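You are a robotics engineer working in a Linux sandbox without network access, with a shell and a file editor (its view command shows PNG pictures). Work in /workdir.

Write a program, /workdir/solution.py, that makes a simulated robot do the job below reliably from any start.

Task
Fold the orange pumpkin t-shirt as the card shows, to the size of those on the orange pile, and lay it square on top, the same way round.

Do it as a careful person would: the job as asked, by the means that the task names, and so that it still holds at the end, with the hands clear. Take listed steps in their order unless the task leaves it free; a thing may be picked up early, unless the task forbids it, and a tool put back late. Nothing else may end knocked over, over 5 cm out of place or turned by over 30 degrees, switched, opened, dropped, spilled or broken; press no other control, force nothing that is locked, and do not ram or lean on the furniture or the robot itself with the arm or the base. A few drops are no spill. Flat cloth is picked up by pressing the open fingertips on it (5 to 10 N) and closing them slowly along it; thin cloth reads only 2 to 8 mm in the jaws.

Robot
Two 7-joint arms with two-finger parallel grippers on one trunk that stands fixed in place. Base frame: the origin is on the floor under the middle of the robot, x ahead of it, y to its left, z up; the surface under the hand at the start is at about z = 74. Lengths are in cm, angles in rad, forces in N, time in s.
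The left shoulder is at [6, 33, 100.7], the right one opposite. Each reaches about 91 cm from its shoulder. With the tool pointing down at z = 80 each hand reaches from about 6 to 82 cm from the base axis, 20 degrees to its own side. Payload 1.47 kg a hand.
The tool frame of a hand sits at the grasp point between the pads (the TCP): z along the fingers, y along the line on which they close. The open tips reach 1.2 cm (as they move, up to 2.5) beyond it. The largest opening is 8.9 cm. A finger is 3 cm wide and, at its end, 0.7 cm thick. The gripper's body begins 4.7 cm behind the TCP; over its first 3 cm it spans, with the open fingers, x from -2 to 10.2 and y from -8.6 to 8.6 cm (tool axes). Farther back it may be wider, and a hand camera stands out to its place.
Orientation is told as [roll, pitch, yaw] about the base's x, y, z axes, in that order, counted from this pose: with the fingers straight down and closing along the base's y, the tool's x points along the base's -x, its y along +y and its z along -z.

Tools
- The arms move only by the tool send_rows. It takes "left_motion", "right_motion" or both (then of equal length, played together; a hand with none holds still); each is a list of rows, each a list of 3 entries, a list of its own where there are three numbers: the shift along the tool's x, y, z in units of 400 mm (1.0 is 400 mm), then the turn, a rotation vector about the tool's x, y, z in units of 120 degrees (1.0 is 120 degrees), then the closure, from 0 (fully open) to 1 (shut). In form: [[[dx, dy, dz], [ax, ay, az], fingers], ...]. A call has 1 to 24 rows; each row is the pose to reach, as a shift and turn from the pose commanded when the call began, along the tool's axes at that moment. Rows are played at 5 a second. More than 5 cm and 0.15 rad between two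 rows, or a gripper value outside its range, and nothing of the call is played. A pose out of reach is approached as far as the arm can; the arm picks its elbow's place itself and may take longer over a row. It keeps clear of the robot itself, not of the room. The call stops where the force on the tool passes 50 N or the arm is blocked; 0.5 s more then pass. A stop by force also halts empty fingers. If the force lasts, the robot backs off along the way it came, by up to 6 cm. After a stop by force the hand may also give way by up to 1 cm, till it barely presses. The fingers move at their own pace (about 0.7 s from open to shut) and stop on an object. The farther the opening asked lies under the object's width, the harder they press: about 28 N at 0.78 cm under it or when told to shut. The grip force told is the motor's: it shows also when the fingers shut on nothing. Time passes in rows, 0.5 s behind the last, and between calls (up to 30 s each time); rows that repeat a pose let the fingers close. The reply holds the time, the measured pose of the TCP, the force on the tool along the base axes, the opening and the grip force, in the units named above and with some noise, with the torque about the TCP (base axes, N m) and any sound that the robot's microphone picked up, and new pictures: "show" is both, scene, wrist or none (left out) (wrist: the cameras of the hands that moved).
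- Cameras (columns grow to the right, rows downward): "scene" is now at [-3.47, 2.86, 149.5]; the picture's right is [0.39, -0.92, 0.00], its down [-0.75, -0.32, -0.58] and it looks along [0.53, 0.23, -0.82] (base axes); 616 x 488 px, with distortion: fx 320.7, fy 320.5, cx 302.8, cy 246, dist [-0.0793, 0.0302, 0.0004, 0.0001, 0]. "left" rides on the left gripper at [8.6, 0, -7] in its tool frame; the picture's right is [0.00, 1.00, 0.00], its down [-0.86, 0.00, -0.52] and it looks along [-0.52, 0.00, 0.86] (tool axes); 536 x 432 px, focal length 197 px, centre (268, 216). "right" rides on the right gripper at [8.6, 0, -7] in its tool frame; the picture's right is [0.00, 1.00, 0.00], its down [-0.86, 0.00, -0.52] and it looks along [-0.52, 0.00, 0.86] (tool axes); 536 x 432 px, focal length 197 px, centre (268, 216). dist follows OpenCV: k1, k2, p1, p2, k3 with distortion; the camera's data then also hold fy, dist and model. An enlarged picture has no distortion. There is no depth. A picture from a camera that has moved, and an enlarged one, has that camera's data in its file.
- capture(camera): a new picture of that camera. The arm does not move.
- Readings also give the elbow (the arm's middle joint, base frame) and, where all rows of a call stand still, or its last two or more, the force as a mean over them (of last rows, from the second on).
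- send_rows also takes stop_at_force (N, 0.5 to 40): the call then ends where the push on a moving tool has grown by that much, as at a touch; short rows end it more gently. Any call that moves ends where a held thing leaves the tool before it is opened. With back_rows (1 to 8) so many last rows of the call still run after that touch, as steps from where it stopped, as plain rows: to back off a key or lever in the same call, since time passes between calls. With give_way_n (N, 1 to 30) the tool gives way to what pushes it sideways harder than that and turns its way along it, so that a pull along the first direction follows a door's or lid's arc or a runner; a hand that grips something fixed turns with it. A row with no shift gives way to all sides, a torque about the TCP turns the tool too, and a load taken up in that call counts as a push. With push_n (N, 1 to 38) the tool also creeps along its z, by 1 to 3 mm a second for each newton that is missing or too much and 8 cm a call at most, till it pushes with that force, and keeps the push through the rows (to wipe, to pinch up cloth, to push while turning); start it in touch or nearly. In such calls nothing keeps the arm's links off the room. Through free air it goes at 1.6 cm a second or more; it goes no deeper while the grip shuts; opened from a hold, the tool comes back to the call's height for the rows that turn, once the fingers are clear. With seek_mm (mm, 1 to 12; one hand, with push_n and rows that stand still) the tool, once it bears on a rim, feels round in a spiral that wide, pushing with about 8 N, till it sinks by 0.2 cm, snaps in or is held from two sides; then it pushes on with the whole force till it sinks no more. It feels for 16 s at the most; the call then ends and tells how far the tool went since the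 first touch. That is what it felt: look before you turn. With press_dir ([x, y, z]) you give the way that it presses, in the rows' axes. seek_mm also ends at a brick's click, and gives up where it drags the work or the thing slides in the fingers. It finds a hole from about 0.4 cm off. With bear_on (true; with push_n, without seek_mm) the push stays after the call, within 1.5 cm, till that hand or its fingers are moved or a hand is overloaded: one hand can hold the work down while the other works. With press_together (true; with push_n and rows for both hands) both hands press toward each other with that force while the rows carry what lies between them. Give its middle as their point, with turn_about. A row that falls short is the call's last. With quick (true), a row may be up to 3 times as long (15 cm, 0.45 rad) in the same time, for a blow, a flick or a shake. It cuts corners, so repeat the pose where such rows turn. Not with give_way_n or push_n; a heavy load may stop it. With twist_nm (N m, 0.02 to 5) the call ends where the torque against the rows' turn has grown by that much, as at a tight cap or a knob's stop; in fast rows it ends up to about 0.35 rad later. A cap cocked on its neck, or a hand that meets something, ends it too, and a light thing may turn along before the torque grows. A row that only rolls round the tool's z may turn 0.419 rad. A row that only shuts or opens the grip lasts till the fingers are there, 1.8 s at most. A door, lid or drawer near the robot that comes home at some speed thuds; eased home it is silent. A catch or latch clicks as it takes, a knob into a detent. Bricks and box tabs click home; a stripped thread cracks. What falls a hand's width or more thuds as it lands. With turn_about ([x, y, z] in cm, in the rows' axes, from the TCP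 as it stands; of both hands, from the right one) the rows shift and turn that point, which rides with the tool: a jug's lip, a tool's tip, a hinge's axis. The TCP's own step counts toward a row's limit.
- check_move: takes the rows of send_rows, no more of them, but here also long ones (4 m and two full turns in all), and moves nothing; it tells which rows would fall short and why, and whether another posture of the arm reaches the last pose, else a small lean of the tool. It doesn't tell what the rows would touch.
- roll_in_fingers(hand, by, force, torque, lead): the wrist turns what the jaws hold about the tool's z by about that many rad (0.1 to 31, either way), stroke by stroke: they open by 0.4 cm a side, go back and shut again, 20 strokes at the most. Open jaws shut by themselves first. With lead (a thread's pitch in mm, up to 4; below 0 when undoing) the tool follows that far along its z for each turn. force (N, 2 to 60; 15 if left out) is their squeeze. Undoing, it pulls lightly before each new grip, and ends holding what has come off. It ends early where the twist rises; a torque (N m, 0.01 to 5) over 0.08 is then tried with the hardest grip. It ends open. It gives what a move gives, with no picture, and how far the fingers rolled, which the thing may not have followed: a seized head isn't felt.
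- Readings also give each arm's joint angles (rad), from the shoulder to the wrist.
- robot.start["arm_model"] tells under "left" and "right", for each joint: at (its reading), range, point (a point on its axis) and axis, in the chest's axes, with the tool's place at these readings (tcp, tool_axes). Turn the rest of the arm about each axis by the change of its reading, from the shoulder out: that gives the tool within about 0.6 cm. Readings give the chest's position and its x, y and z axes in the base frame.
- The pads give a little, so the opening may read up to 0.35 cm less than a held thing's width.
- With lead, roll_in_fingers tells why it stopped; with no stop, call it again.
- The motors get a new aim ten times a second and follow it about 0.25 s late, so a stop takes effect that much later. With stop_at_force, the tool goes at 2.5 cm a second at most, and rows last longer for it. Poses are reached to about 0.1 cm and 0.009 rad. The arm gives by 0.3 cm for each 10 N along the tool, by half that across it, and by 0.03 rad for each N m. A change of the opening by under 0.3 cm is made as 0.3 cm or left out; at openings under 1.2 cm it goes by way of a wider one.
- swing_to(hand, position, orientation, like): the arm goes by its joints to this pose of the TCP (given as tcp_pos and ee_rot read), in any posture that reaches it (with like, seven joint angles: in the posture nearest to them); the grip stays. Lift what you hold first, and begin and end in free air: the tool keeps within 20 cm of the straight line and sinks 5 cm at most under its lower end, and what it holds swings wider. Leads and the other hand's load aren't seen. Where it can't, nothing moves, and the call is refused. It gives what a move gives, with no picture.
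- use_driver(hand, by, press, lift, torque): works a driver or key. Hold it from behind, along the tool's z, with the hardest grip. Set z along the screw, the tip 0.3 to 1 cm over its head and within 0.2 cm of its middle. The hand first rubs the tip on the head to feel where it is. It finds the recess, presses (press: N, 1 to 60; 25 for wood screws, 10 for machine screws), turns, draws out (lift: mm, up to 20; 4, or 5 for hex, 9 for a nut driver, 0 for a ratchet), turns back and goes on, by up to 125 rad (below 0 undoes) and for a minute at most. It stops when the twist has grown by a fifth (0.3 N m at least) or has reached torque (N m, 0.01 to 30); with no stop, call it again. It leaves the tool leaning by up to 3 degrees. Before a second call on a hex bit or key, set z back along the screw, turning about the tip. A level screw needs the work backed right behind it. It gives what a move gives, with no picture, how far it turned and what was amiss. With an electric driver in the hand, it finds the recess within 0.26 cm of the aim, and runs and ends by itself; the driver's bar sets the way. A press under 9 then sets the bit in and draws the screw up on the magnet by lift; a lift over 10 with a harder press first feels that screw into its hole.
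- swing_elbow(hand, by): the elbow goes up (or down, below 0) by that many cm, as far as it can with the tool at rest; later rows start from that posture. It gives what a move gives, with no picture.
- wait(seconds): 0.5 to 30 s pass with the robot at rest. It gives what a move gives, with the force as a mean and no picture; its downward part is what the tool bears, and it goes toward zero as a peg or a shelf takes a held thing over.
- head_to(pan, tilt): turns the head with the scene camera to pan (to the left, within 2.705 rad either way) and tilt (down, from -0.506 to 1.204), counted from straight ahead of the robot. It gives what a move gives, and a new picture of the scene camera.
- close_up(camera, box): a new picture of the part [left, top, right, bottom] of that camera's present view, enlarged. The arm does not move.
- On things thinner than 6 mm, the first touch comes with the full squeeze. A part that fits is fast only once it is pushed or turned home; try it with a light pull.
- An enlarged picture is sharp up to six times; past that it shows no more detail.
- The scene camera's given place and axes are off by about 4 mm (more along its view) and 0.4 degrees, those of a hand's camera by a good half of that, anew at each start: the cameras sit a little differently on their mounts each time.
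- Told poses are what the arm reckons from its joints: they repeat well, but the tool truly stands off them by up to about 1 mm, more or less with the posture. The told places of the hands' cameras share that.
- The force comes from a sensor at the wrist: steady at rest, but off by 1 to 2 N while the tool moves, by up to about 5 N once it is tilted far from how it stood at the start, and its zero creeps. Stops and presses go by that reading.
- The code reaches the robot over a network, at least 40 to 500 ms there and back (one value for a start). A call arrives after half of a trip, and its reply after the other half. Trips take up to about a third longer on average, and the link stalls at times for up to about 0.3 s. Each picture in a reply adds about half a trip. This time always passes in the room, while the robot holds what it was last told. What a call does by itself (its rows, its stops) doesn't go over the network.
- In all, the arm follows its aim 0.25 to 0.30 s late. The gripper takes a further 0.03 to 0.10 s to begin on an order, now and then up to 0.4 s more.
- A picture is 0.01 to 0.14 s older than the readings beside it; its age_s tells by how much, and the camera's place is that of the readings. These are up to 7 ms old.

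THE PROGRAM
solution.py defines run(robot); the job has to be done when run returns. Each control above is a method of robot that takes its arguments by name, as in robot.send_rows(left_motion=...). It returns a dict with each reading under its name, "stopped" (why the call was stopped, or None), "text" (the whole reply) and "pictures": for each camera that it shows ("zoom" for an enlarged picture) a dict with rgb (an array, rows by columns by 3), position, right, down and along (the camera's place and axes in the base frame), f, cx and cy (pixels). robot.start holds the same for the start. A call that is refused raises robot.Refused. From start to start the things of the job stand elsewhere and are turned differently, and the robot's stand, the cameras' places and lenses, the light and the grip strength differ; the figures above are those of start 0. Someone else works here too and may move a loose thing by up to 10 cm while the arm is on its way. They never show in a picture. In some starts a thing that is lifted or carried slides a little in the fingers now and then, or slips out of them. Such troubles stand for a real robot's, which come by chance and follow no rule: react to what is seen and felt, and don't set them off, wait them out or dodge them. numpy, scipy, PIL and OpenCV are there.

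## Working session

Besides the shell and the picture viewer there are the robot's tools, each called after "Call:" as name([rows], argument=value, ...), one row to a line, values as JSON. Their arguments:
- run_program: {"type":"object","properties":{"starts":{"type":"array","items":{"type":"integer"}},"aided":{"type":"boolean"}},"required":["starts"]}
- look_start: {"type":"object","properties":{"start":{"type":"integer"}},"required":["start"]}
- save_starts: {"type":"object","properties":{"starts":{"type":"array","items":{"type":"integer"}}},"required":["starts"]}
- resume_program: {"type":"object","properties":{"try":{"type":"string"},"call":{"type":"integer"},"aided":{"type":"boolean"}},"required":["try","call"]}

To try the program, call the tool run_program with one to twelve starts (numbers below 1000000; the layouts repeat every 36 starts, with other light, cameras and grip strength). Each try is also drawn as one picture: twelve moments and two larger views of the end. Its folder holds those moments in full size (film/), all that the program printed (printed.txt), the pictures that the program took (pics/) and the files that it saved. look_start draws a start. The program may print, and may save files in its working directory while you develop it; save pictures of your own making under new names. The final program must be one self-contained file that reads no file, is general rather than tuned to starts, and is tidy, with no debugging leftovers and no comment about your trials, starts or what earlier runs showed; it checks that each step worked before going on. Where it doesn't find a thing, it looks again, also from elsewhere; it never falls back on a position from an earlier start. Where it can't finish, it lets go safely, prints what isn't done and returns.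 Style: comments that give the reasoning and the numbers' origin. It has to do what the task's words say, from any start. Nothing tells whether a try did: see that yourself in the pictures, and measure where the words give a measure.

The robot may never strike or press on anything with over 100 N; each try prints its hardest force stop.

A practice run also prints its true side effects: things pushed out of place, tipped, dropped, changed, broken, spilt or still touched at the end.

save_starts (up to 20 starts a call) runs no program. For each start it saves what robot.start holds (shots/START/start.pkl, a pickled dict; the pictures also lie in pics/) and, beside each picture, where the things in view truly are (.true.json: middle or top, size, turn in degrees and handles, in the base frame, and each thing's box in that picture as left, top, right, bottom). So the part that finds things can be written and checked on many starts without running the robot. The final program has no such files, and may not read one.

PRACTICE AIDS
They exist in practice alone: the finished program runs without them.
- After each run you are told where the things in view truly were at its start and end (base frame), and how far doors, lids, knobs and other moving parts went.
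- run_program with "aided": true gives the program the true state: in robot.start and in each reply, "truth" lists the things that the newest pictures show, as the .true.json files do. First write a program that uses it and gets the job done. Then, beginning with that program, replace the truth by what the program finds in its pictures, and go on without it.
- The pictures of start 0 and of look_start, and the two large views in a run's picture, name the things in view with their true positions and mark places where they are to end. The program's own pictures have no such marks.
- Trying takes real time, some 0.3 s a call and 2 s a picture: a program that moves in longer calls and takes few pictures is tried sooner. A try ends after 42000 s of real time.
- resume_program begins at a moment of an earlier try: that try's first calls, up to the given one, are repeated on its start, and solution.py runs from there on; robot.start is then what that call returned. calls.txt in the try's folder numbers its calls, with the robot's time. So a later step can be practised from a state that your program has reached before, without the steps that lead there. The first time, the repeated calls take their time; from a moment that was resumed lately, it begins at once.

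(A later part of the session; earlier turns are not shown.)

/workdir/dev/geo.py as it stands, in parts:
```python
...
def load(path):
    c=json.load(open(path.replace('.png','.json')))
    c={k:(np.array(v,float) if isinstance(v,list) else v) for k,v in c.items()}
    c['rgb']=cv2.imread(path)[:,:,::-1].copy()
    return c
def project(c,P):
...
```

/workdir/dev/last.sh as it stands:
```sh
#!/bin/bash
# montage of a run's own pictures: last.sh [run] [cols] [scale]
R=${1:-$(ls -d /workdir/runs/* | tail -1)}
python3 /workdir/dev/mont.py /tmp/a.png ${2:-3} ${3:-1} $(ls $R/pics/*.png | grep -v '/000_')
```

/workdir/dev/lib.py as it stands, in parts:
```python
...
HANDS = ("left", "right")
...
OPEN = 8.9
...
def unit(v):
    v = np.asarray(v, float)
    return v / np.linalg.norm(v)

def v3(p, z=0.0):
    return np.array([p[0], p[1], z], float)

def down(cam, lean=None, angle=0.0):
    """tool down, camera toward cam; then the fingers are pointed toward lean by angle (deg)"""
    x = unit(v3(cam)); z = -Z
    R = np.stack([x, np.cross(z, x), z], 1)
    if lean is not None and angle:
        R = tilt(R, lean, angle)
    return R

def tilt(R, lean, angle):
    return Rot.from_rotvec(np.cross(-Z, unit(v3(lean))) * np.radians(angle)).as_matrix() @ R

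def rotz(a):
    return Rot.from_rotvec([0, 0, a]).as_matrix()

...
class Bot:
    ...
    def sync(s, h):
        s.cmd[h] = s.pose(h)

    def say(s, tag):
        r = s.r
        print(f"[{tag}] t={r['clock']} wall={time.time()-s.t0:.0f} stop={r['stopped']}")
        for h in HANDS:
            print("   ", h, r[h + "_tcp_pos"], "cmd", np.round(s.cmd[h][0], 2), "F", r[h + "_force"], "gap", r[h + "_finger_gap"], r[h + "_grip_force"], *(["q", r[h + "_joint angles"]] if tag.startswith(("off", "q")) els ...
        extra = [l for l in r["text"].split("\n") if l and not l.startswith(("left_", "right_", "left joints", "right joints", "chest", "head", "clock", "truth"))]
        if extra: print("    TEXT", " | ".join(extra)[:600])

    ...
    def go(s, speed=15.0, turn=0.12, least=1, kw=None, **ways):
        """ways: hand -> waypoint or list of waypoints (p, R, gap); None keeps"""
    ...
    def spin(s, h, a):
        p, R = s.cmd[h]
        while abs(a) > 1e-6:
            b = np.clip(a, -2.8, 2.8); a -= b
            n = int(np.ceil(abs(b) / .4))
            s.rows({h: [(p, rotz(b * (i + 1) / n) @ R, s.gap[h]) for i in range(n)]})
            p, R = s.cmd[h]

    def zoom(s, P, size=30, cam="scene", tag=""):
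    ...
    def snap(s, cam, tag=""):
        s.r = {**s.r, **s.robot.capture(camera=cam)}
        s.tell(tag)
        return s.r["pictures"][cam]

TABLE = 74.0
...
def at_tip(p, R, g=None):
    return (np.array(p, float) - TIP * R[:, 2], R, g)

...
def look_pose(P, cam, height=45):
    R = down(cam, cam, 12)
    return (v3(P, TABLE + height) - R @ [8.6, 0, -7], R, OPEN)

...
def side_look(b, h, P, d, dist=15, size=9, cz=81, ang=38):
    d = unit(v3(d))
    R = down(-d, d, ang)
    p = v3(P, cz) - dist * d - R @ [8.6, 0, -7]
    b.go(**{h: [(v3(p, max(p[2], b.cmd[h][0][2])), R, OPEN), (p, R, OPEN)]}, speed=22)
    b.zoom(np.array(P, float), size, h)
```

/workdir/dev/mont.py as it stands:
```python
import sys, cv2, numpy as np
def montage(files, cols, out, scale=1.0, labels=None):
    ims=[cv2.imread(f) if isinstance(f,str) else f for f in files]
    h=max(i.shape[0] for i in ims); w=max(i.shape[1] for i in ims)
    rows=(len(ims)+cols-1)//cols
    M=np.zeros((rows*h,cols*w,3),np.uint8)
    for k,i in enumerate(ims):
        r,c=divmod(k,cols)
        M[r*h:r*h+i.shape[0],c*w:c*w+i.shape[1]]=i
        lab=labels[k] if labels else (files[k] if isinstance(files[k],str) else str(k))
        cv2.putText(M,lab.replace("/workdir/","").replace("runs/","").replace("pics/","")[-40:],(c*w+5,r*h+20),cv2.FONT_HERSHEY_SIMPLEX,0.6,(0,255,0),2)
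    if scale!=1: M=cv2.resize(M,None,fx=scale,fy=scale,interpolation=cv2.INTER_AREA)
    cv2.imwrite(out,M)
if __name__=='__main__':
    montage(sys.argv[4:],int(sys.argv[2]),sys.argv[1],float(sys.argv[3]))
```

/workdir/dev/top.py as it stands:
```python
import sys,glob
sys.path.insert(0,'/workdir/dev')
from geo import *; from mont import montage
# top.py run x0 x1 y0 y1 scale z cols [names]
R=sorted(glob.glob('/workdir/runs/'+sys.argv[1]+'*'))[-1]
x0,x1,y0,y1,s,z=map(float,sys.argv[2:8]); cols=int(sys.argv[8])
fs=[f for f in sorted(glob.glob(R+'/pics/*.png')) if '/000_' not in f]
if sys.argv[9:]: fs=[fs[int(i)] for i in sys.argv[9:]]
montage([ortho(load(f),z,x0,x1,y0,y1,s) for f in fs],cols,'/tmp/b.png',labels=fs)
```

View /workdir/runs/015_start0/film.png

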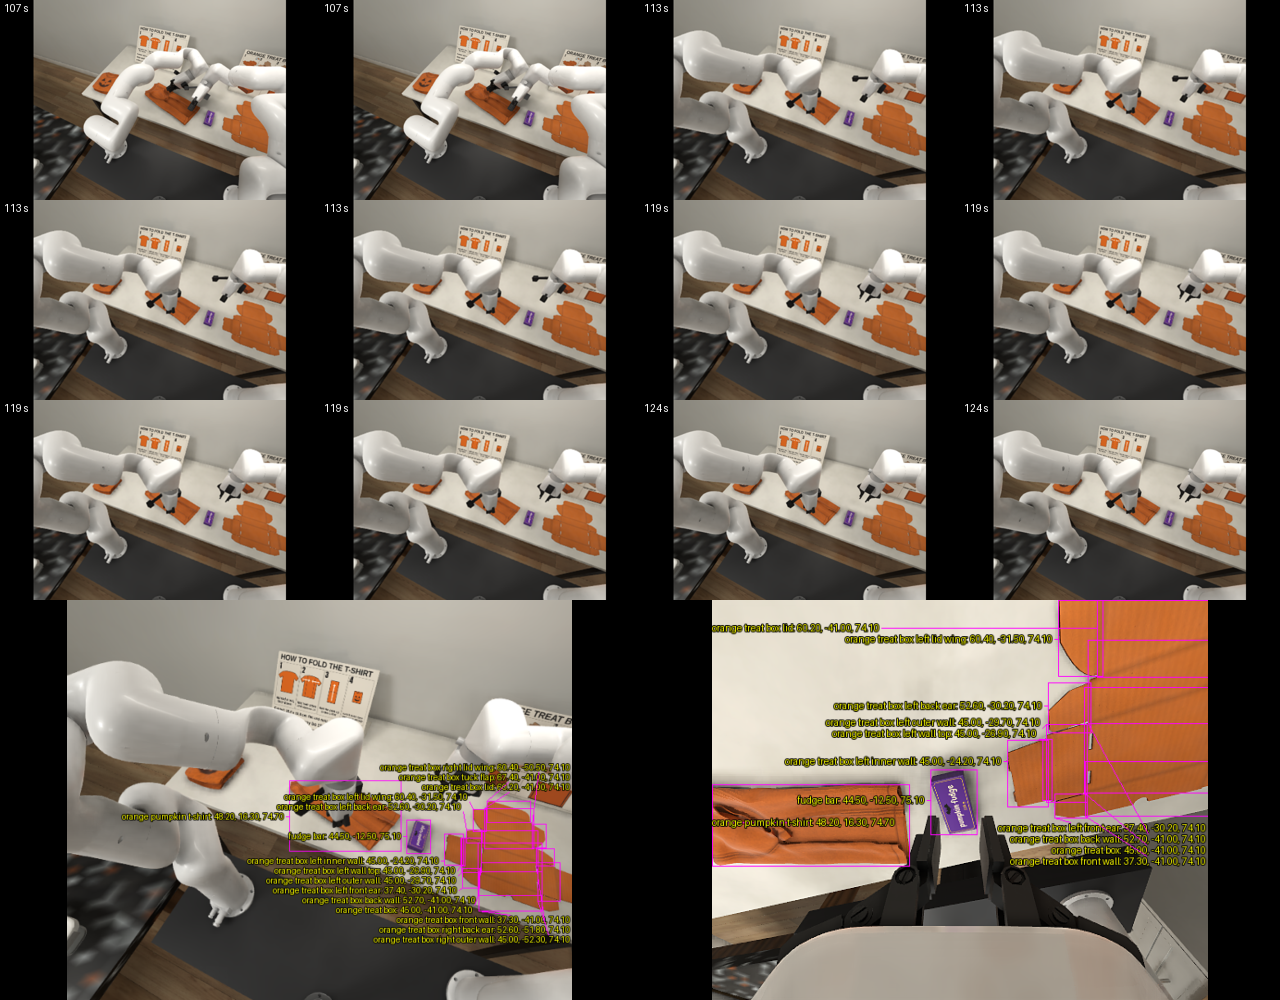

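```bash
cd /workdir && cat >> dev/lib.py <<'EOF'

def chk(b, **ways):
    args = {}
    for h, path in ways.items():
        p0, Rc = b.cmd[h]
        args[h + "_motion"] = [[(Rc.T @ (p - p0) / 40).tolist(), (Rot.from_matrix(Rc.T @ R).as_rotvec() / np.radians(120)).tolist(), float(np.clip(1 - g / OPEN, 0, 1))] for p, R, g in path]
    try:
        return b.robot.check_move(**args)["text"].replace("\n", " | ")[:330]
    except b.robot.Refused as e:
        return "REFUSED " + str(e)

def dirn(a):
    a = np.radians(a)
    return np.array([np.cos(a), np.sin(a), 0])
EOF
cat > dev/e4.py <<'EOF'
import re
def run(robot):
    b = Bot(robot)
    b.spin("left", -2.8); b.spin("right", -2.8)
    U = dirn(65); N = np.cross(Z, U); c = np.array([46, 8, 90.])
    b.go(left=(c + 14 * N + 4 * Z, down(-N), 3), right=(c - 14 * N + 4 * Z - 4 * U, down(-N), 3), speed=24)
    b.say("q")
    p, R = b.cmd["left"]
    b.r = robot.swing_to(hand="left", position=p.tolist(), orientation=b.r["left_ee_rot"], like=[0.6, -0.6, 0, 2.5, 0, 1.2, 0])
    b.sync("left"); b.say("q")
    for yl, yr in ((0, 0), (20, 0), (-20, 0), (30, 30), (-45, 45), (90, 90), (135, 45)):
        for tl, tr in ((0, 0), (5, 5), (10, 10), (15, 15), (20, 0), (0, 20), (30, 0)):
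            t = chk(b, left=[at_tip(c + w * N, down(rotz(np.radians(yl)) @ -N, -N, tl), 3) for w in (14, 2)], right=[at_tip(c - w * N, down(rotz(np.radians(yr)) @ -N, N, tr), 3) for w in (6, 6)])
            m = re.search(r"other arm; short by ([\d.]+)", t)
            print(yl, yr, tl, tr, 8 + float(m.group(1)) if m and "row 1" not in t else t)
EOF
cat dev/lib.py dev/e4.py > solution.py
```

```text
(no output)
```

Call:
run_program(starts=[0])

```text
start 0: the program ran to its end; ended at 16 s after 53 calls; force stops 0; side effects: none; picture: runs/016_start0/film.png
truly, at the start (base frame, cm): orange pumpkin t-shirt middle [53.3, 29.8, 74.2], its own corners (two of the hem, then the upper outer ends) [[32.2, 44.1, 74.2], [33.4, 14.0, 74.2], [64.2, 7.2, 74.3], [62.5, 53.2, 74.3]], the middle of its top edge [71.3, 30.5, 74.2], 100% lying open; fudge bar middle [44.5, -12.5, 75.1], turned -4.0 degrees; folded pumpkin t-shirt middle [45.6, 66.3, 77.0], turned -87.0 degrees; folded pumpkin t-shirt middle [45.2, 65.6, 75.0], turned -90.0 degrees; orange treat box left inner wall middle [45.0, -24.2, 74.1], turned to 0.0 degrees (shut 90.0, open 0.0)
truly, at the end (base frame, cm): orange pumpkin t-shirt middle [53.3, 29.8, 74.2], its own corners (two of the hem, then the upper outer ends) [[32.2, 44.1, 74.2], [33.4, 14.0, 74.2], [64.2, 7.2, 74.3], [62.5, 53.2, 74.3]], the middle of its top edge [71.3, 30.5, 74.2], 100% lying open; fudge bar middle [44.5, -12.5, 75.1], turned -4.0 degrees; orange treat box left inner wall middle [45.0, -24.2, 74.1], turned to 0.0 degrees (shut 90.0, open 0.0); orange treat box left wall top middle [45.0, -26.9, 74.1], turned to 0.0 degrees (shut 90.0, open 0.0); orange treat box left back ear middle [52.6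, -30.2, 74.1], turned to 0.0 degrees (shut 90.0, open 0.0); orange treat box left lid wing middle [60.4, -31.5, 74.1], turned to 0.0 degrees (shut 90.0, open 0.0); orange treat box left outer wall middle [45.0, -29.7, 74.1], turned to -0.0 degrees (shut 90.0, open 0.0); orange treat box left front ear middle [37.4, -30.2, 74.1], turned to -0.0 degrees (shut 90.0, open 0.0); orange treat box lid middle [60.2, -41.0, 74.1], turned to -0.0 degrees (shut 90.0, open 0.0); orange treat box back wall middle [52.7, -41.0, 74.1], turned to -0.0 degrees (shut 90.0, open 0.0)
truly, parts that move: orange treat box left inner wall turns from 90 (shut) to 0 (open) degrees: 0 at the start, 0 to 0 on the way, 0 at the end; orange treat box left wall top turns from 90 (shut) to 0 (open) degrees: 0 at the start, 0 to 0 on the way, 0 at the end; orange treat box left back ear turns from 90 (shut) to 0 (open) degrees: 0 at the start, 0 to 0 on the way, 0 at the end; orange treat box left lid wing turns from 90 (shut) to 0 (open) degrees: 0 at the start, 0 to 0 on the way, 0 at the end; orange treat box left outer wall turns from 90 (shut) to 0 (open) degrees: -0 at the start, -0 to -0 on the way, -0 at the end; orange treat box left front ear turns from 90 (shut) to 0 (open) degrees: -0 at the start, -0 to -0 on the way, -0 at the end; orange treat box lid turns from 90 (shut) to 0 (open) degrees: -0 at the start, -0 to -0 on the way, -0 at the end; orange treat box back wall turns from 90 (shut) to 0 (open) degrees: -0 at the start, -0 to -0 on the way, -0 at the end
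[q] t=6.9 wall=4 stop=None
    left [33.29, 14.0, 94.05] cmd [33.31 13.92 94.  ] F [-0.1, 0.1, -0.2] gap 3.04 0.1 q [-0.096, -0.557, 0.641, 2.532, 0.361, 1.096, -0.14]
    right [56.92, -1.48, 94.14] cmd [57.   -1.54 94.  ] F [0.1, 0.2, 0.0] gap 2.99 0.0 q [0.67, 0.463, -0.147, 1.501, 0.07, 1.185, 0.948]
[q] t=9.2 wall=5 stop=None
    left [33.3, 13.9, 94.02] cmd [33.3  13.9  94.02] F [-0.2, -0.2, -0.1] gap 3.04 0.1 q [0.456, -0.449, 0.147, 2.546, 0.068, 1.037, 0.115]
    right [56.92, -1.48, 94.1] cmd [57.   -1.54 94.  ] F [0.3, 0.1, 0.0] gap 2.99 0.1 q [0.668, 0.464, -0.147, 1.501, 0.07, 1.185, 0.948]
0 0 0 0 10.3
0 0 5 5 every row is in reach
0 0 10 10 every row is in reach
0 0 15 15 every row is in reach
0 0 20 0 every row is in reach
0 0 0 20 every row is in reach
0 0 30 0 every row is in reach
20 0 0 0 10.3
20 0 5 5 every row is in reach
20 0 10 10 every row is in reach
20 0 15 15 every row is in reach
20 0 20 0 every row is in reach
20 0 0 20 every row is in reach
20 0 30 0 every row is in reach
-20 0 0 0 10.3
-20 0 5 5 every row is in reach
-20 0 10 10 every row is in reach
-20 0 15 15 every row is in reach
-20 0 20 0 every row is in reach
-20 0 0 20 every row is in reach
-20 0 30 0 every row is in reach
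30 30 0 0 10.0
30 30 5 5 every row is in reach
30 30 10 10 every row is in reach
30 30 15 15 every row is in reach
30 30 20 0 every row is in reach
30 30 0 20 every row is in reach
30 30 30 0 every row is in reach
-45 45 0 0 10.0
-45 45 5 5 every row is in reach
-45 45 10 10 every row is in reach
-45 45 15 15 every row is in reach
-45 45 20 0 every row is in reach
-45 45 0 20 every row is in reach
-45 45 30 0 every row is in reach
90 90 0 0 9.7
90 90 5 5 every row is in reach
90 90 10 10 every row is in reach
90 90 15 15 every row is in reach
90 90 20 0 every row is in reach
90 90 0 20 every row is in reach
90 90 30 0 every row is in reach
135 45 0 0 9.9
135 45 5 5 every row is in reach
135 45 10 10 every row is in reach
135 45 15 15 every row is in reach
135 45 20 0 every row is in reach
135 45 0 20 every row is in reach
135 45 30 0 every row is in reach
```

```bash
cd /workdir && cat > dev/e4.py <<'EOF'
def run(robot):
    b = Bot(robot)
    b.spin("right", -2.8)
    b.go(right=([45, -15, 90], down([1, 0]), 3), speed=24)
    b.spin("left", -1.57)
    side_look(b, "left", [45, -15, 102], [0, -1], dist=55, size=40, cz=102, ang=59)
    b.say("q")
    b.spin("right", 1.5708)
    b.zoom(np.array([45, -15, 102.]), 40, "left")
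    b.go(right=(None, None, 0), least=4)
    b.zoom(np.array([45, -15, 102.]), 40, "left")
EOF
cat dev/lib.py dev/e4.py > solution.py
```

```text
(no output)
```

Call:
run_program(starts=[0], aided=true)

```text
start 0: the program ran to its end; ended at 12 s after 9 calls; force stops 0; side effects: none; picture: runs/017_start0/film.png
truly, at the start (base frame, cm): orange pumpkin t-shirt middle [53.3, 29.8, 74.2], its own corners (two of the hem, then the upper outer ends) [[32.2, 44.1, 74.2], [33.4, 14.0, 74.2], [64.2, 7.2, 74.3], [62.5, 53.2, 74.3]], the middle of its top edge [71.3, 30.5, 74.2], 100% lying open; fudge bar middle [44.5, -12.5, 75.1], turned -4.0 degrees; folded pumpkin t-shirt middle [45.6, 66.3, 77.0], turned -87.0 degrees; folded pumpkin t-shirt middle [45.2, 65.6, 75.0], turned -90.0 degrees; orange treat box left inner wall middle [45.0, -24.2, 74.1], turned to 0.0 degrees (shut 90.0, open 0.0)
truly, at the end (base frame, cm): orange pumpkin t-shirt middle [53.3, 29.8, 74.2], its own corners (two of the hem, then the upper outer ends) [[32.2, 44.1, 74.2], [33.4, 14.0, 74.2], [64.2, 7.2, 74.3], [62.5, 53.2, 74.3]], the middle of its top edge [71.3, 30.5, 74.2], 100% lying open; fudge bar middle [44.5, -12.5, 75.1], turned -4.0 degrees; orange treat box left inner wall middle [45.0, -24.2, 74.1], turned to 0.0 degrees (shut 90.0, open 0.0); orange treat box left wall top middle [45.0, -26.9, 74.1], turned to 0.0 degrees (shut 90.0, open 0.0); orange treat box left outer wall middle [45.0, -29.7, 74.1], turned to -0.0 degrees (shut 90.0, open 0.0); orange treat box left front ear middle [37.4, -30.2, 74.1], turned to -0.0 degrees (shut 90.0, open 0.0); orange treat box left back ear middle [52.6, -30.2, 74.1], turned to 0.0 degrees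 (shut 90.0, open 0.0); orange treat box left lid wing middle [60.4, -31.5, 74.1], turned to 0.0 degrees (shut 90.0, open 0.0); orange treat box middle [45.0, -41.0, 74.1], turned -90.0 degrees; orange treat box front wall middle [37.3, -41.0, 74.1], turned to 0.0 degrees (shut 90.0, open 0.0); orange treat box back wall middle [52.7, -41.0, 74.1], turned to -0.0 degrees (shut 90.0, open 0.0); orange treat box lid middle [60.2, -41.0, 74.1], turned to -0.0 degrees (shut 90.0, open 0.0); orange treat box tuck flap middle [67.4, -41.0, 74.1], turned to -0.0 degrees (shut 90.0, open 0.0); orange treat box right outer wall middle [45.0, -52.3, 74.1], turned to -0.0 degrees (shut 90.0, open 0.0); orange treat box right front ear middle [37.4, -51.8, 74.1], turned to -0.0 degrees (shut 90.0, open 0.0); orange treat box right back ear middle [52.6, -51.8, 74.1], turned to 0.0 degrees (shut 90.0, open 0.0)
truly, parts that move: orange treat box left inner wall turns from 90 (shut) to 0 (open) degrees: 0 at the start, 0 to 0 on the way, 0 at the end; orange treat box left wall top turns from 90 (shut) to 0 (open) degrees: 0 at the start, 0 to 0 on the way, 0 at the end; orange treat box left outer wall turns from 90 (shut) to 0 (open) degrees: -0 at the start, -0 to -0 on the way, -0 at the end; orange treat box left front ear turns from 90 (shut) to 0 (open) degrees: -0 at the start, -0 to -0 on the way, -0 at the end; orange treat box left back ear turns from 90 (shut) to 0 (open) degrees: 0 at the start, 0 to 0 on the way, 0 at the end; orange treat box left lid wing turns from 90 (shut) to 0 (open) degrees: 0 at the start, 0 to 0 on the way, 0 at the end; orange treat box front wall turns from 90 (shut) to 0 (open) degrees: 0 at the start, 0 to 0 on the way, 0 at the end; orange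 treat box back wall turns from 90 (shut) to 0 (open) degrees: -0 at the start, -0 to -0 on the way, -0 at the end
    truth  [53.3, 29.8, 74.2] 74.9 [[32.2, 44.1, 74.2], [33.4, 14.0, 74.2], [64.2, 7.2, 74.3], [62.5, 53.2, 74.3]] [71.3, 30.5, 74.2] 1.0
[q] t=7.9 wall=5 stop=None
    left [44.98, 29.6, 105.85] cmd [ 45.    29.57 105.77] F [-0.1, 0.4, 0.0] gap 8.89 0.0 q [-0.703, -0.11, 0.25, 2.128, 0.908, 1.696, 0.939]
    right [44.93, -15.02, 90.0] cmd [ 45. -15.  90.] F [0.0, -0.4, -0.1] gap 2.97 0.1 q [0.559, -0.051, -0.126, 2.302, -0.007, 0.887, 0.438]
    TEXT 3.01 times; it has an f, cx and cy of its own
```

```bash
cd /workdir && python3 - <<'EOF'
import sys,glob
sys.path.insert(0,'dev')
from geo import *; from mont import montage
ims=[]
for f in sorted(glob.glob('runs/017*/pics/*zoom.png')):
    c=load(f); s=20
    xs=np.arange(-15,15,1/s); zs=np.arange(32,-4,-1/s)
    X,Zz=np.meshgrid(xs,zs)
    uv=project(c,np.stack([45+X,np.full_like(X,-15),90+Zz],-1)).astype(np.float32)-.5
    im=cv2.remap(c['rgb'][:,:,::-1],uv[...,0],uv[...,1],cv2.INTER_LINEAR).copy(); o=im.copy()
    for x in range(-14,15,2): cv2.line(o,((x+15)*s,0),((x+15)*s,999),(255,0,0) if x else (0,0,255),1)
    for z in range(-2,32,2): cv2.line(o,(0,(32-z)*s),(999,(32-z)*s),(255,0,0) if z%10 else (0,0,255),1)
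    ims.append(cv2.addWeighted(im,.6,o,.4,0))
montage(ims,3,'/tmp/a.png')
EOF
```

```text
(no output)
```

View /tmp/a.png

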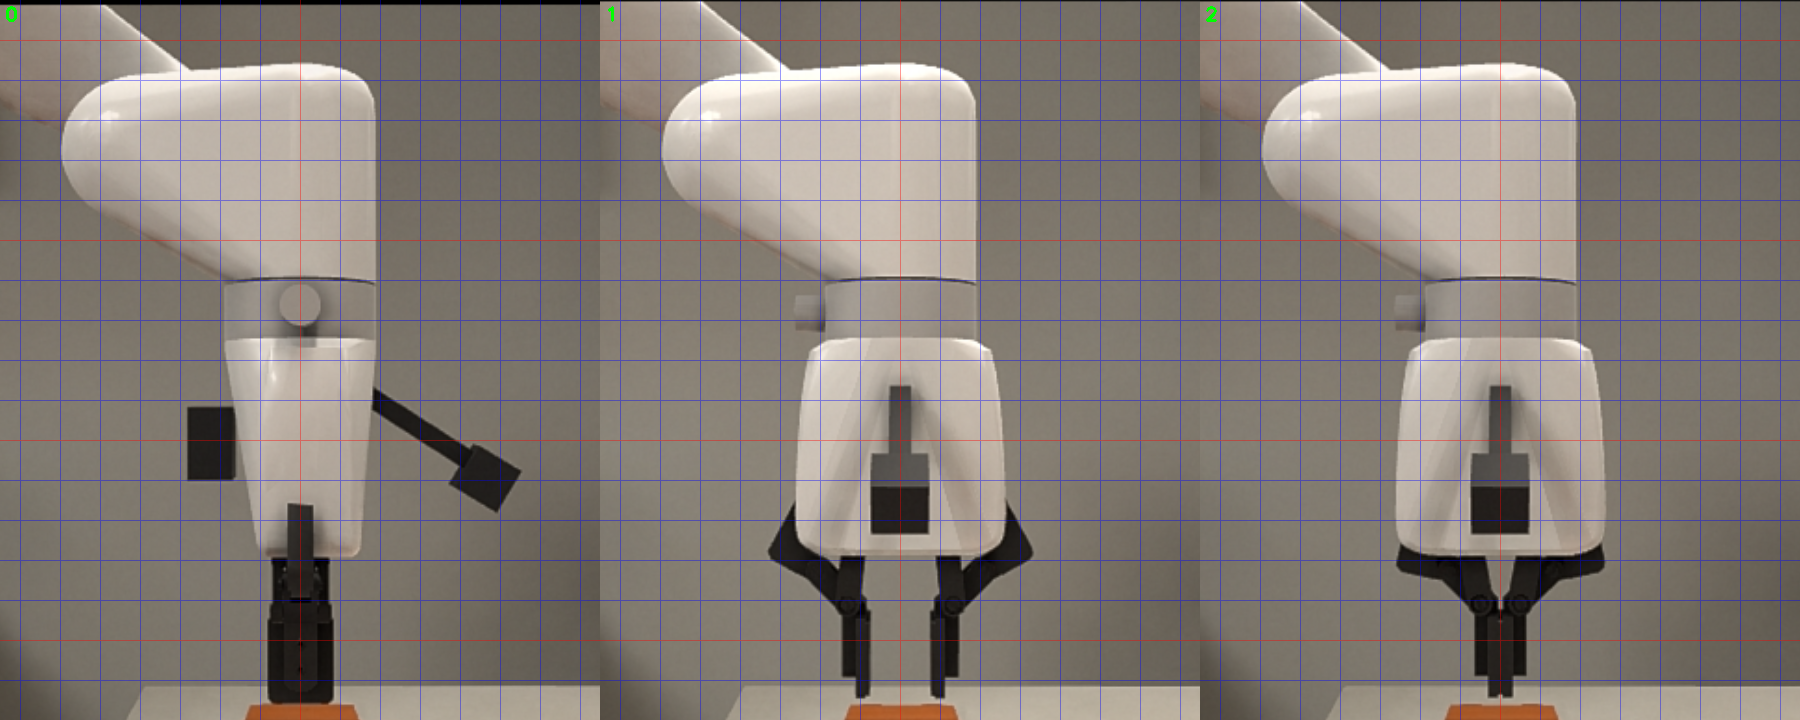

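```bash
cd /workdir && cat > dev/e4.py <<'EOF'

def run(robot):
    b = Bot(robot)
    O = v3([42.3, -2.5]); U = unit(v3([54.1, 32.6]) - O); N = np.cross(Z, U)
    sg = dict(left=1, right=-1); du = dict(left=0.5, right=-0.5)
    def both(u, z, g, lean=0, w=6.0):
        return {h: at_tip(O + (u + du[h]) * U + sg[h] * w * N + (TABLE + z) * Z, tilt(down(-N, -sg[h] * N, 13), -U, lean), g) for h in HANDS}
    def seq(L):
        return {h: [x[h] for x in L] for h in HANDS}
    b.go(**seq([both(1, 20, 3.5, w=14), both(1, 8, 3.5), both(1, 1.2, 3.5)]), speed=20)
    b.go(**{h: (None, None, None) for h in HANDS}, least=5, kw=dict(push_n=7))
    b.say("pressed")
    b.go(**{h: (b.cmd[h][0] + 1.4 * U, None, 0) for h in HANDS}, least=8, kw=dict(push_n=7))
    b.say("closed")
    b.zoom(O + 80 * Z, 30)
    D = 10
    b.go(**seq([both(2, 3, 0), both(-1, 7.5, 0), both(4.5 - D, 9, 0)]), speed=8)
    b.say("dragged")
    b.zoom(O + 80 * Z + 5 * U, 45)
    uf = 18 - D; r = 15.5
    arc = lambda a, lean=0: both(uf - r * np.cos(np.radians(a)), 1.5 + a / 180 + .85 * r * np.sin(np.radians(a)), 0, lean)
    b.go(**seq([arc(a) for a in (45, 60, 75, 90)]), speed=10)
    b.snap("right"); b.zoom(O + 80 * Z + 12 * U, 35)
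    b.go(**seq([arc(a) for a in (105, 120, 135, 150, 165, 180)]), speed=10)
    b.say("q laid")
    b.snap("right"); b.zoom(O + 77 * Z + 18 * U, 30)
    b.go(**{h: (b.cmd[h][0] + 1.2 * U, None, 3) for h in HANDS}, least=3)
    b.go(**{h: [(b.cmd[h][0] + 2 * U + .5 * Z, None, 3), (b.cmd[h][0] + 2 * U + 8 * Z + sg[h] * N, None, 3)] for h in HANDS}, speed=8)
    b.say("released")
    b.snap("right")
    b.go(right=([40, -25, 95], down(-N), 3), left=(b.cmd["left"][0] + 5 * Z, None, 3), speed=24)
    b.go(left=look_pose(O + 18 * U, -N, 30), speed=24)
    b.snap("left"); b.zoom(O + 77 * Z + 18 * U, 30)
EOF
cat dev/lib.py dev/e4.py > solution.py
```

```text
(no output)
```

Call:
resume_program(try="012_start0", call=67, aided=true)

```text
start 0: the program ran to its end; ended at 136 s after 20 calls; force stops 0; side effects: none; picture: runs/018_start0/film.png
truly, at the start (base frame, cm): orange pumpkin t-shirt middle [53.3, 29.8, 74.2], its own corners (two of the hem, then the upper outer ends) [[32.2, 44.1, 74.2], [33.4, 14.0, 74.2], [64.2, 7.2, 74.3], [62.5, 53.2, 74.3]], the middle of its top edge [71.3, 30.5, 74.2], 100% lying open; fudge bar middle [44.5, -12.5, 75.1], turned -4.0 degrees; folded pumpkin t-shirt middle [45.6, 66.3, 77.0], turned -87.0 degrees; folded pumpkin t-shirt middle [45.2, 65.6, 75.0], turned -90.0 degrees; orange treat box left inner wall middle [45.0, -24.2, 74.1], turned to 0.0 degrees (shut 90.0, open 0.0)
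truly, at the end (base frame, cm): orange pumpkin t-shirt middle [47.7, 14.2, 75.3], its own corners (two of the hem, then the upper outer ends) [[55.3, 21.6, 74.9], [46.9, 24.2, 76.2], [53.2, 14.9, 75.0], [46.4, 15.0, 75.7]], the middle of its top edge [51.6, 23.6, 74.2], 27% lying open; orange treat box left inner wall middle [45.0, -24.2, 74.1], turned to 0.0 degrees (shut 90.0, open 0.0); orange treat box left wall top middle [45.0, -26.9, 74.1], turned to 0.0 degrees (shut 90.0, open 0.0); orange treat box left front ear middle [37.4, -30.2, 74.1], turned to -0.0 degrees (shut 90.0, open 0.0); orange treat box left outer wall middle [45.0, -29.7, 74.1], turned to -0.0 degrees (shut 90.0, open 0.0); fudge bar middle [44.5, -12.5, 75.1], turned -4.0 degrees; orange treat box left back ear middle [52.6, -30.2, 74.1], turned to 0.0 degrees (shut 90.0, open 0.0); orange treat box front wall middle [37.3, -41.0, 74.1], turned to 0.0 degrees (shut 90.0, open 0.0); orange treat box middle [45.0, -41.0, 74.1], turned -90.0 degrees; orange treat box back wall middle [52.7, -41.0, 74.1], turned to -0.0 degrees (shut 90.0, open 0.0); orange treat box left lid wing middle [60.4, -31.5, 74.1], turned to 0.0 degrees (shut 90.0, open 0.0); orange treat box lid middle [60.2, -41.0, 74.1], turned to -0.0 degrees (shut 90.0, open 0.0); orange treat box right front ear middle [37.4, -51.8, 74.1], turned to -0.0 degrees (shut 90.0, open 0.0); orange treat box right outer wall middle [45.0, -52.3, 74.1], turned to -0.0 degrees (shut 90.0, open 0.0); orange treat box right back ear middle [52.6, -51.8, 74.1], turned to 0.0 degrees (shut 90.0, open 0.0); orange treat box right wall top middle [45.0, -55.1, 74.1], turned to 0.0 degrees (shut 90.0, open 0.0)
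truly, parts that move: orange treat box left inner wall turns from 90 (shut) to 0 (open) degrees: 0 at the start, 0 to 0 on the way, 0 at the end; orange treat box left front ear turns from 90 (shut) to 0 (open) degrees: -0 at the start, -0 to -0 on the way, -0 at the end; orange treat box left wall top turns from 90 (shut) to 0 (open) degrees: 0 at the start, 0 to 0 on the way, 0 at the end; orange treat box left outer wall turns from 90 (shut) to 0 (open) degrees: -0 at the start, -0 to -0 on the way, -0 at the end; orange treat box front wall turns from 90 (shut) to 0 (open) degrees: 0 at the start, 0 to 0 on the way, 0 at the end; orange treat box left back ear turns from 90 (shut) to 0 (open) degrees: 0 at the start, 0 to 0 on the way, 0 at the end; orange treat box back wall turns from 90 (shut) to 0 (open) degrees: -0 at the start, -0 to -0 on the way, -0 at the end; orange treat box left lid wing turns from 90 (shut) to 0 (open) degrees: 0 at the start, 0 to 0 on the way, 0 at the end
88] cmd [55.07 15.67 83.88] F [-0.1, 0.3, -0.1] gap 0.33 8.5 q [0.693, 1.279, 0.101, 0.38, 0.099, 1.602, 1.049]
    TEXT right hand out of reach, approached as far as the arm can: row 10 (row 10: the arm is stretched; short by 0.7 cm and 0.0 rad)
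    truth  [47.6, 13.9, 76.0] 83.1 [[54.0, 16.0, 82.4], [45.4, 19.6, 82.0], [53.1, 15.0, 75.4], [46.4, 15.0, 75.9]] [51.6, 23.6, 74.2] 0.27
    truth  [47.6, 13.9, 76.0] 83.1 [[54.0, 16.0, 82.5], [45.4, 19.6, 82.0], [53.1, 15.0, 75.4], [46.4, 15.0, 75.9]] [51.6, 23.6, 74.2] 0.27
[off right] t=130.5 wall=160 stop=None
    left [43.48, 22.11, 83.5] cmd [43.59 22.5  83.48] F [0.0, 0.2, 0.1] gap 2.0 0.0 q [-1.433, 1.096, 1.716, 2.585, -1.377, 1.098, 0.88]
    right [55.06, 15.86, 83.87] cmd [55.45 16.81 83.88] F [0.1, 0.1, 0.0] gap 2.05 0.0 q [0.682, 1.258, 0.148, 0.422, 0.058, 1.578, 1.058]
    TEXT right hand out of reach, approached as far as the arm can: row 2 (row 2: the arm is stretched; short by 0.6 cm and 0.0 rad)
[off left] t=131.8 wall=169 stop=None
    left [43.83, 23.02, 83.75] cmd [43.28 24.71 91.48] F [0.3, 0.0, 0.2] gap 2.99 0.0 q [-1.461, 1.101, 1.723, 2.583, -1.368, 1.101, 0.848]
    right [55.02, 15.96, 83.87] cmd [55.06 15.86 83.87] F [0.2, 0.0, 0.0] gap 3.04 0.0 q [0.684, 1.262, 0.148, 0.417, 0.058, 1.578, 1.058]
    TEXT right hand out of reach, approached as far as the arm can: row 1 (row 1: the arm is stretched; short by 1.0 cm and 0.0 rad)
[off right] t=131.8 wall=169 stop=None
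    left [43.83, 23.02, 83.75] cmd [43.83 23.02 83.75] F [0.3, 0.0, 0.2] gap 2.99 0.0 q [-1.461, 1.101, 1.723, 2.583, -1.368, 1.101, 0.848]
    right [55.02, 15.96, 83.87] cmd [56.65 17.44 91.87] F [0.2, 0.0, 0.0] gap 3.04 0.0 q [0.684, 1.262, 0.148, 0.417, 0.058, 1.578, 1.058]
    TEXT right hand out of reach, approached as far as the arm can: row 1 (row 1: the arm is stretched; short by 1.0 cm and 0.0 rad)
[released] t=131.8 wall=169 stop=None
    left [43.83, 23.02, 83.75] cmd [43.83 23.02 83.75] F [0.3, 0.0, 0.2] gap 2.99 0.0
    right [55.02, 15.96, 83.87] cmd [55.02 15.96 83.87] F [0.2, 0.0, 0.0] gap 3.04 0.0
    TEXT right hand out of reach, approached as far as the arm can: row 1 (row 1: the arm is stretched; short by 1.0 cm and 0.0 rad)
    truth  [47.7, 14.2, 75.3] 79.2 [[55.3, 21.6, 74.9], [47.0, 24.2, 76.1], [53.2, 14.9, 75.0], [46.4, 15.0, 75.7]] [51.6, 23.6, 74.2] 0.27
    truth  [47.7, 14.2, 75.3] 79.2 [[55.3, 21.6, 74.9], [46.9, 24.2, 76.2], [53.2, 14.9, 75.0], [46.4, 15.0, 75.7]] [51.6, 23.6, 74.2] 0.27
```

```bash
cd /workdir && dev/last.sh "" 3 1
```

```text
(no output)
```

View /tmp/a.png

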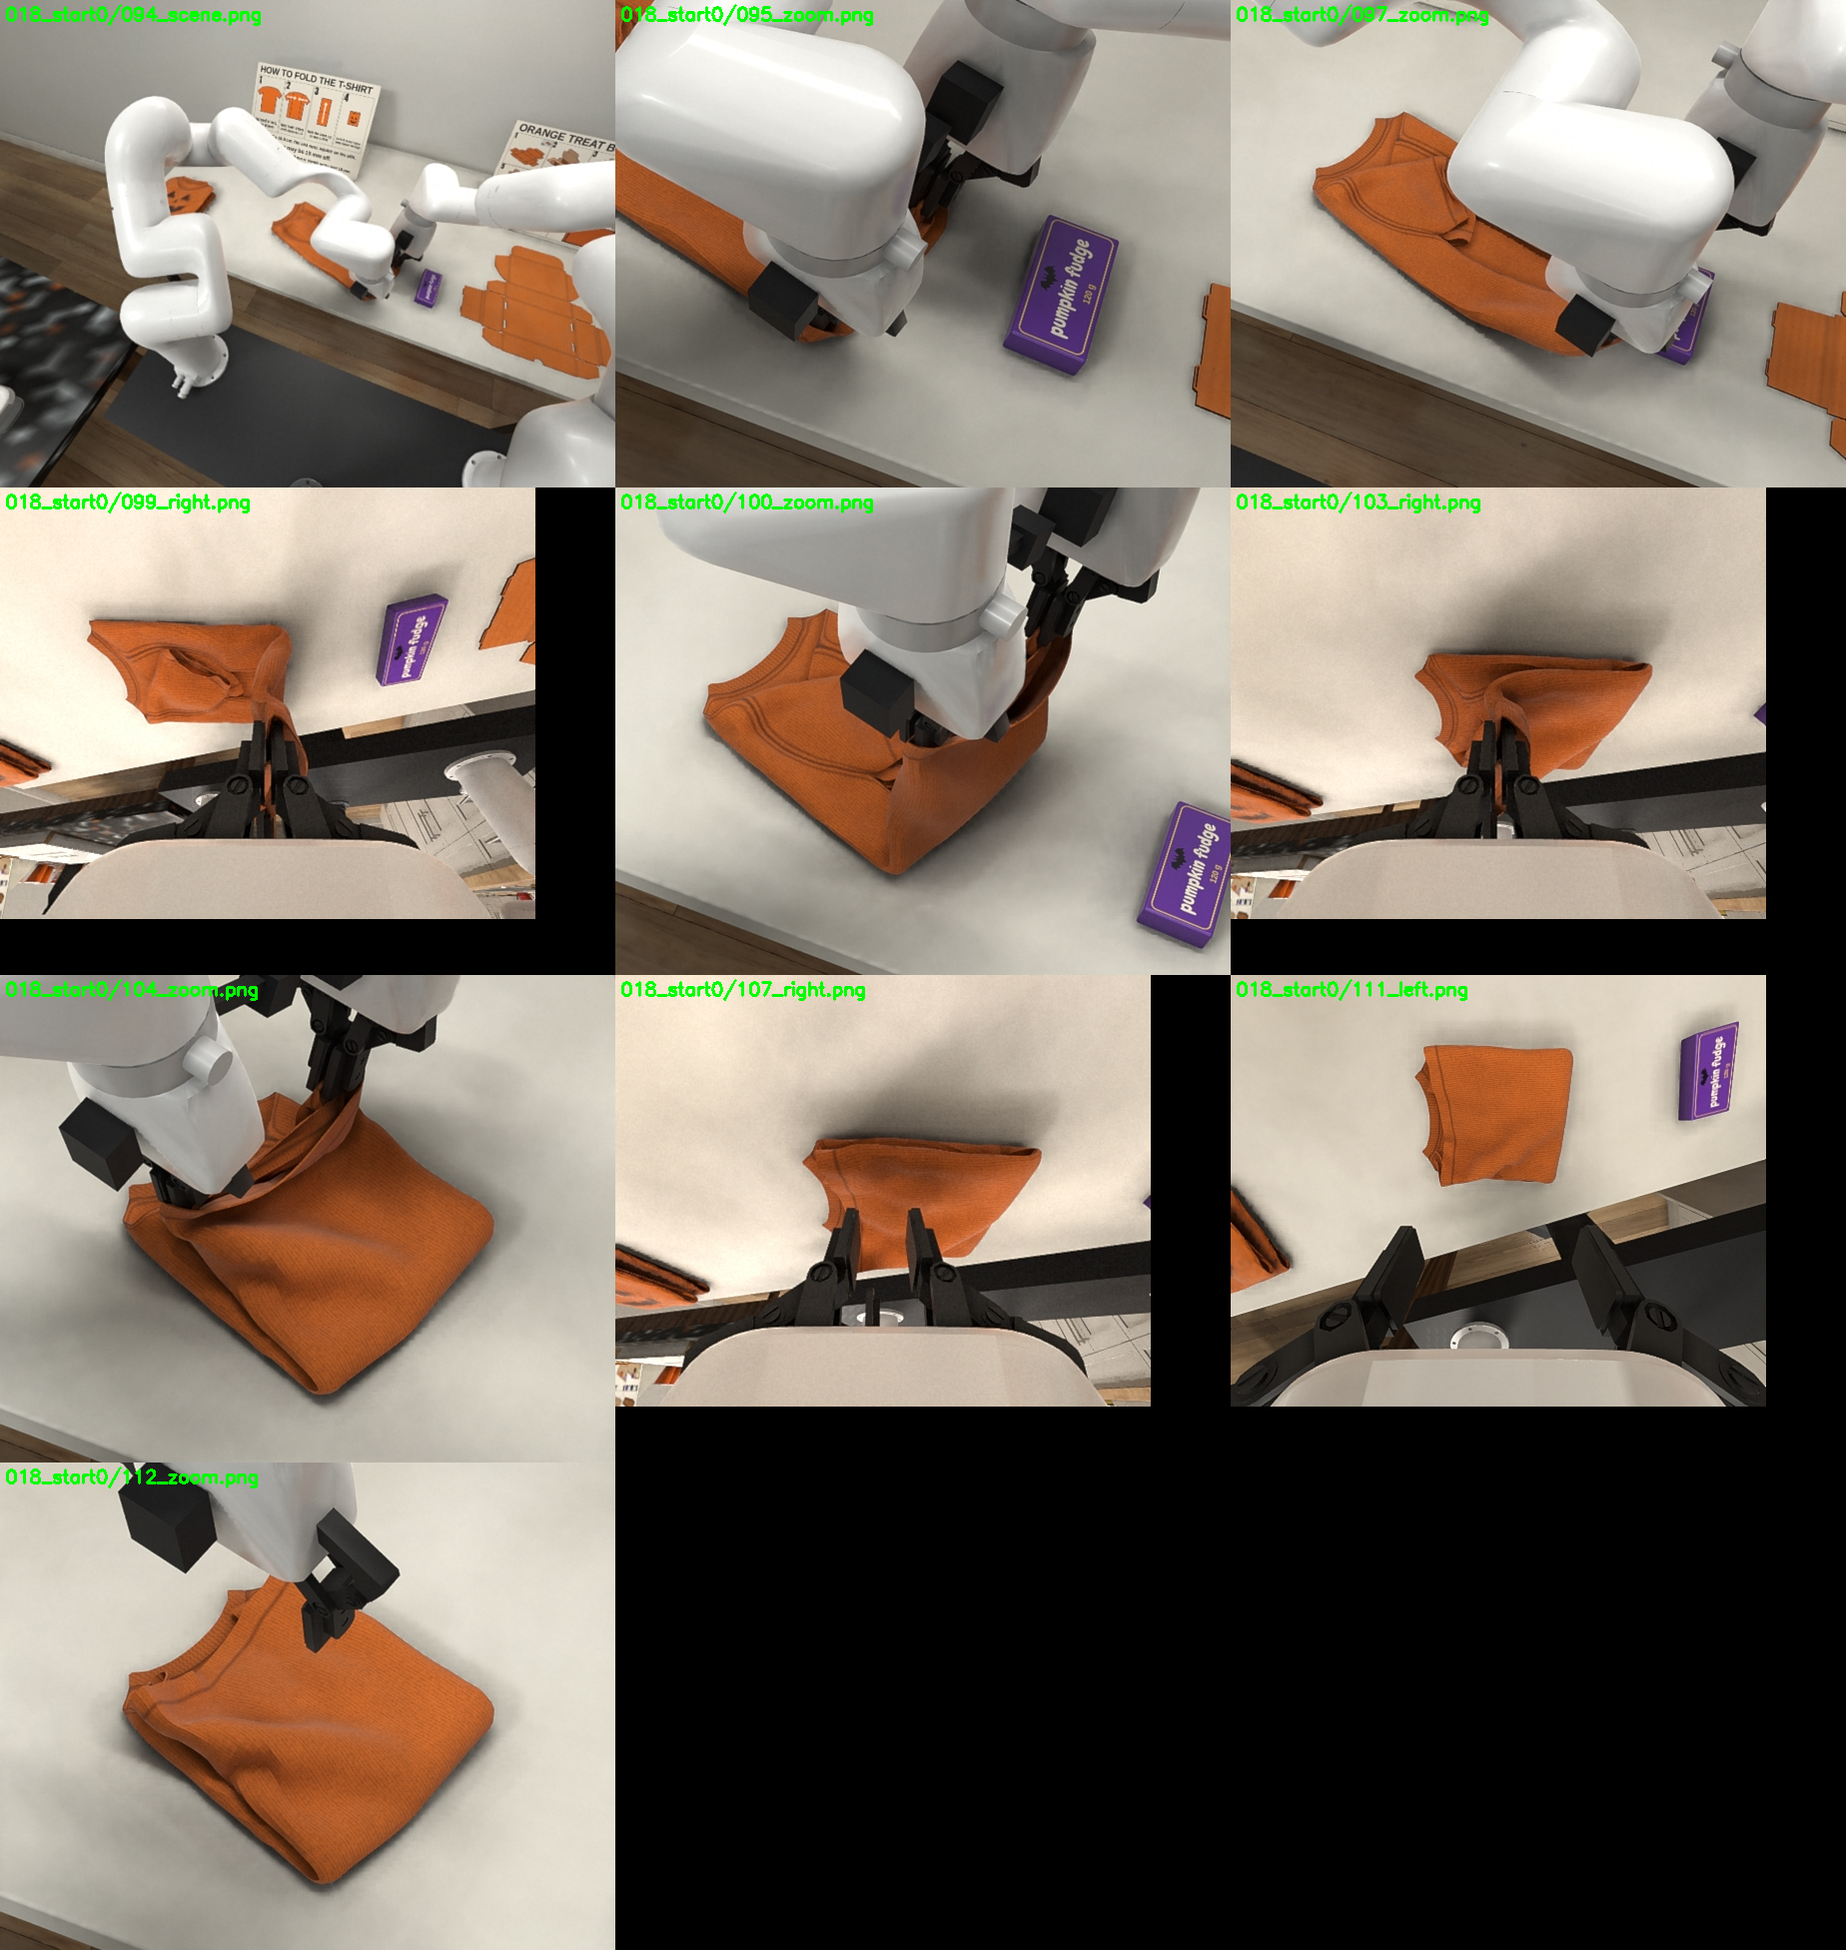

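```bash
cd /workdir && head -20 runs/018_start0/printed.txt | cut -c1-220; tail -5 runs/018_start0/calls.txt; python3 dev/top.py 018 30 65 -5 30 20 76 1 8
```

```text
[pressed] t=116.0 wall=19 stop=None
    left [36.7, 0.82, 77.04] cmd [36.7   0.82 77.04] F [-1.0, 0.8, 6.6] gap 3.56 0.1
    right [48.54, -3.94, 77.0] cmd [48.54 -3.94 77.  ] F [1.0, 0.4, 6.3] gap 3.56 1.4
[closed] t=118.2 wall=42 stop=None
    left [37.16, 1.94, 77.06] cmd [37.16  1.94 77.06] F [-0.2, -1.2, 6.3] gap 0.4 8.3
    right [48.98, -2.77, 77.07] cmd [48.98 -2.77 77.07] F [-0.9, -1.5, 7.2] gap 0.35 9.3
    truth  [48.2, 16.2, 74.7] 76.9 [[47.9, -2.5, 75.6], [39.3, 0.2, 75.6], [55.9, 24.0, 75.4], [49.3, 23.8, 75.9]] [54.2, 32.6, 74.2] 0.52
[dragged] t=121.1 wall=71 stop=None
    left [34.52, -4.96, 85.16] cmd [34.48 -5.15 85.46] F [0.2, 0.2, 0.0] gap 0.4 8.5
    right [46.5, -10.27, 84.99] cmd [ 46.61 -10.28  85.46] F [0.0, 0.1, -0.4] gap 0.33 8.1
    truth  [45.4, 7.5, 76.0] 84.3 [[45.5, -10.0, 83.6], [36.6, -6.7, 83.7], [53.1, 14.9, 75.4], [46.5, 14.9, 75.9]] [51.6, 23.6, 74.2] 0.5
    truth  [46.3, 10.3, 77.6] 90.4 [[49.8, 2.8, 89.7], [40.9, 6.1, 89.8], [53.1, 14.9, 75.4], [46.5, 14.9, 75.9]] [51.6, 23.6, 74.2] 0.32
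[off left] t=126.8 wall=126 stop=None
    left [43.21, 21.36, 83.48] cmd [43.72 22.34 78.96] F [0.0, 0.0, 0.2] gap 0.4 8.7 q [-1.412, 1.091, 1.716, 2.587, -1.377, 1.096, 0.902]
    right [55.07, 15.67, 83.88] cmd [50.91  2.52 91.63] F [-0.1, 0.3, -0.1] gap 0.33 8.5 q [0.693, 1.279, 0.101, 0.38, 0.099, 1.602, 1.049]
    TEXT right hand out of reach, approached as far as the arm can: row 10 (row 10: the arm is stretched; short by 0.7 cm and 0.0 rad)
[off right] t=126.8 wall=126 stop=None
    left [43.21, 21.36, 83.48] cmd [43.21 21.36 83.48] F [0.0, 0.0, 0.2] gap 0.4 8.7 q [-1.412, 1.091, 1.716, 2.587, -1.377, 1.096, 0.902]
    right [55.07, 15.67, 83.88] cmd [55.85 17.21 78.96] F [-0.1, 0.3, -0.1] gap 0.33 8.5 q [0.693, 1.279, 0.101, 0.38, 0.099, 1.602, 1.049]
    TEXT right hand out of reach, approached as far as the arm can: row 10 (row 10: the arm is stretched; short by 0.7 cm and 0.0 rad)
83 132.0 s capture
84 135.0 s send_rows
85 136.0 s send_rows
86 136.2 s capture
87 136.4 s close_up
```

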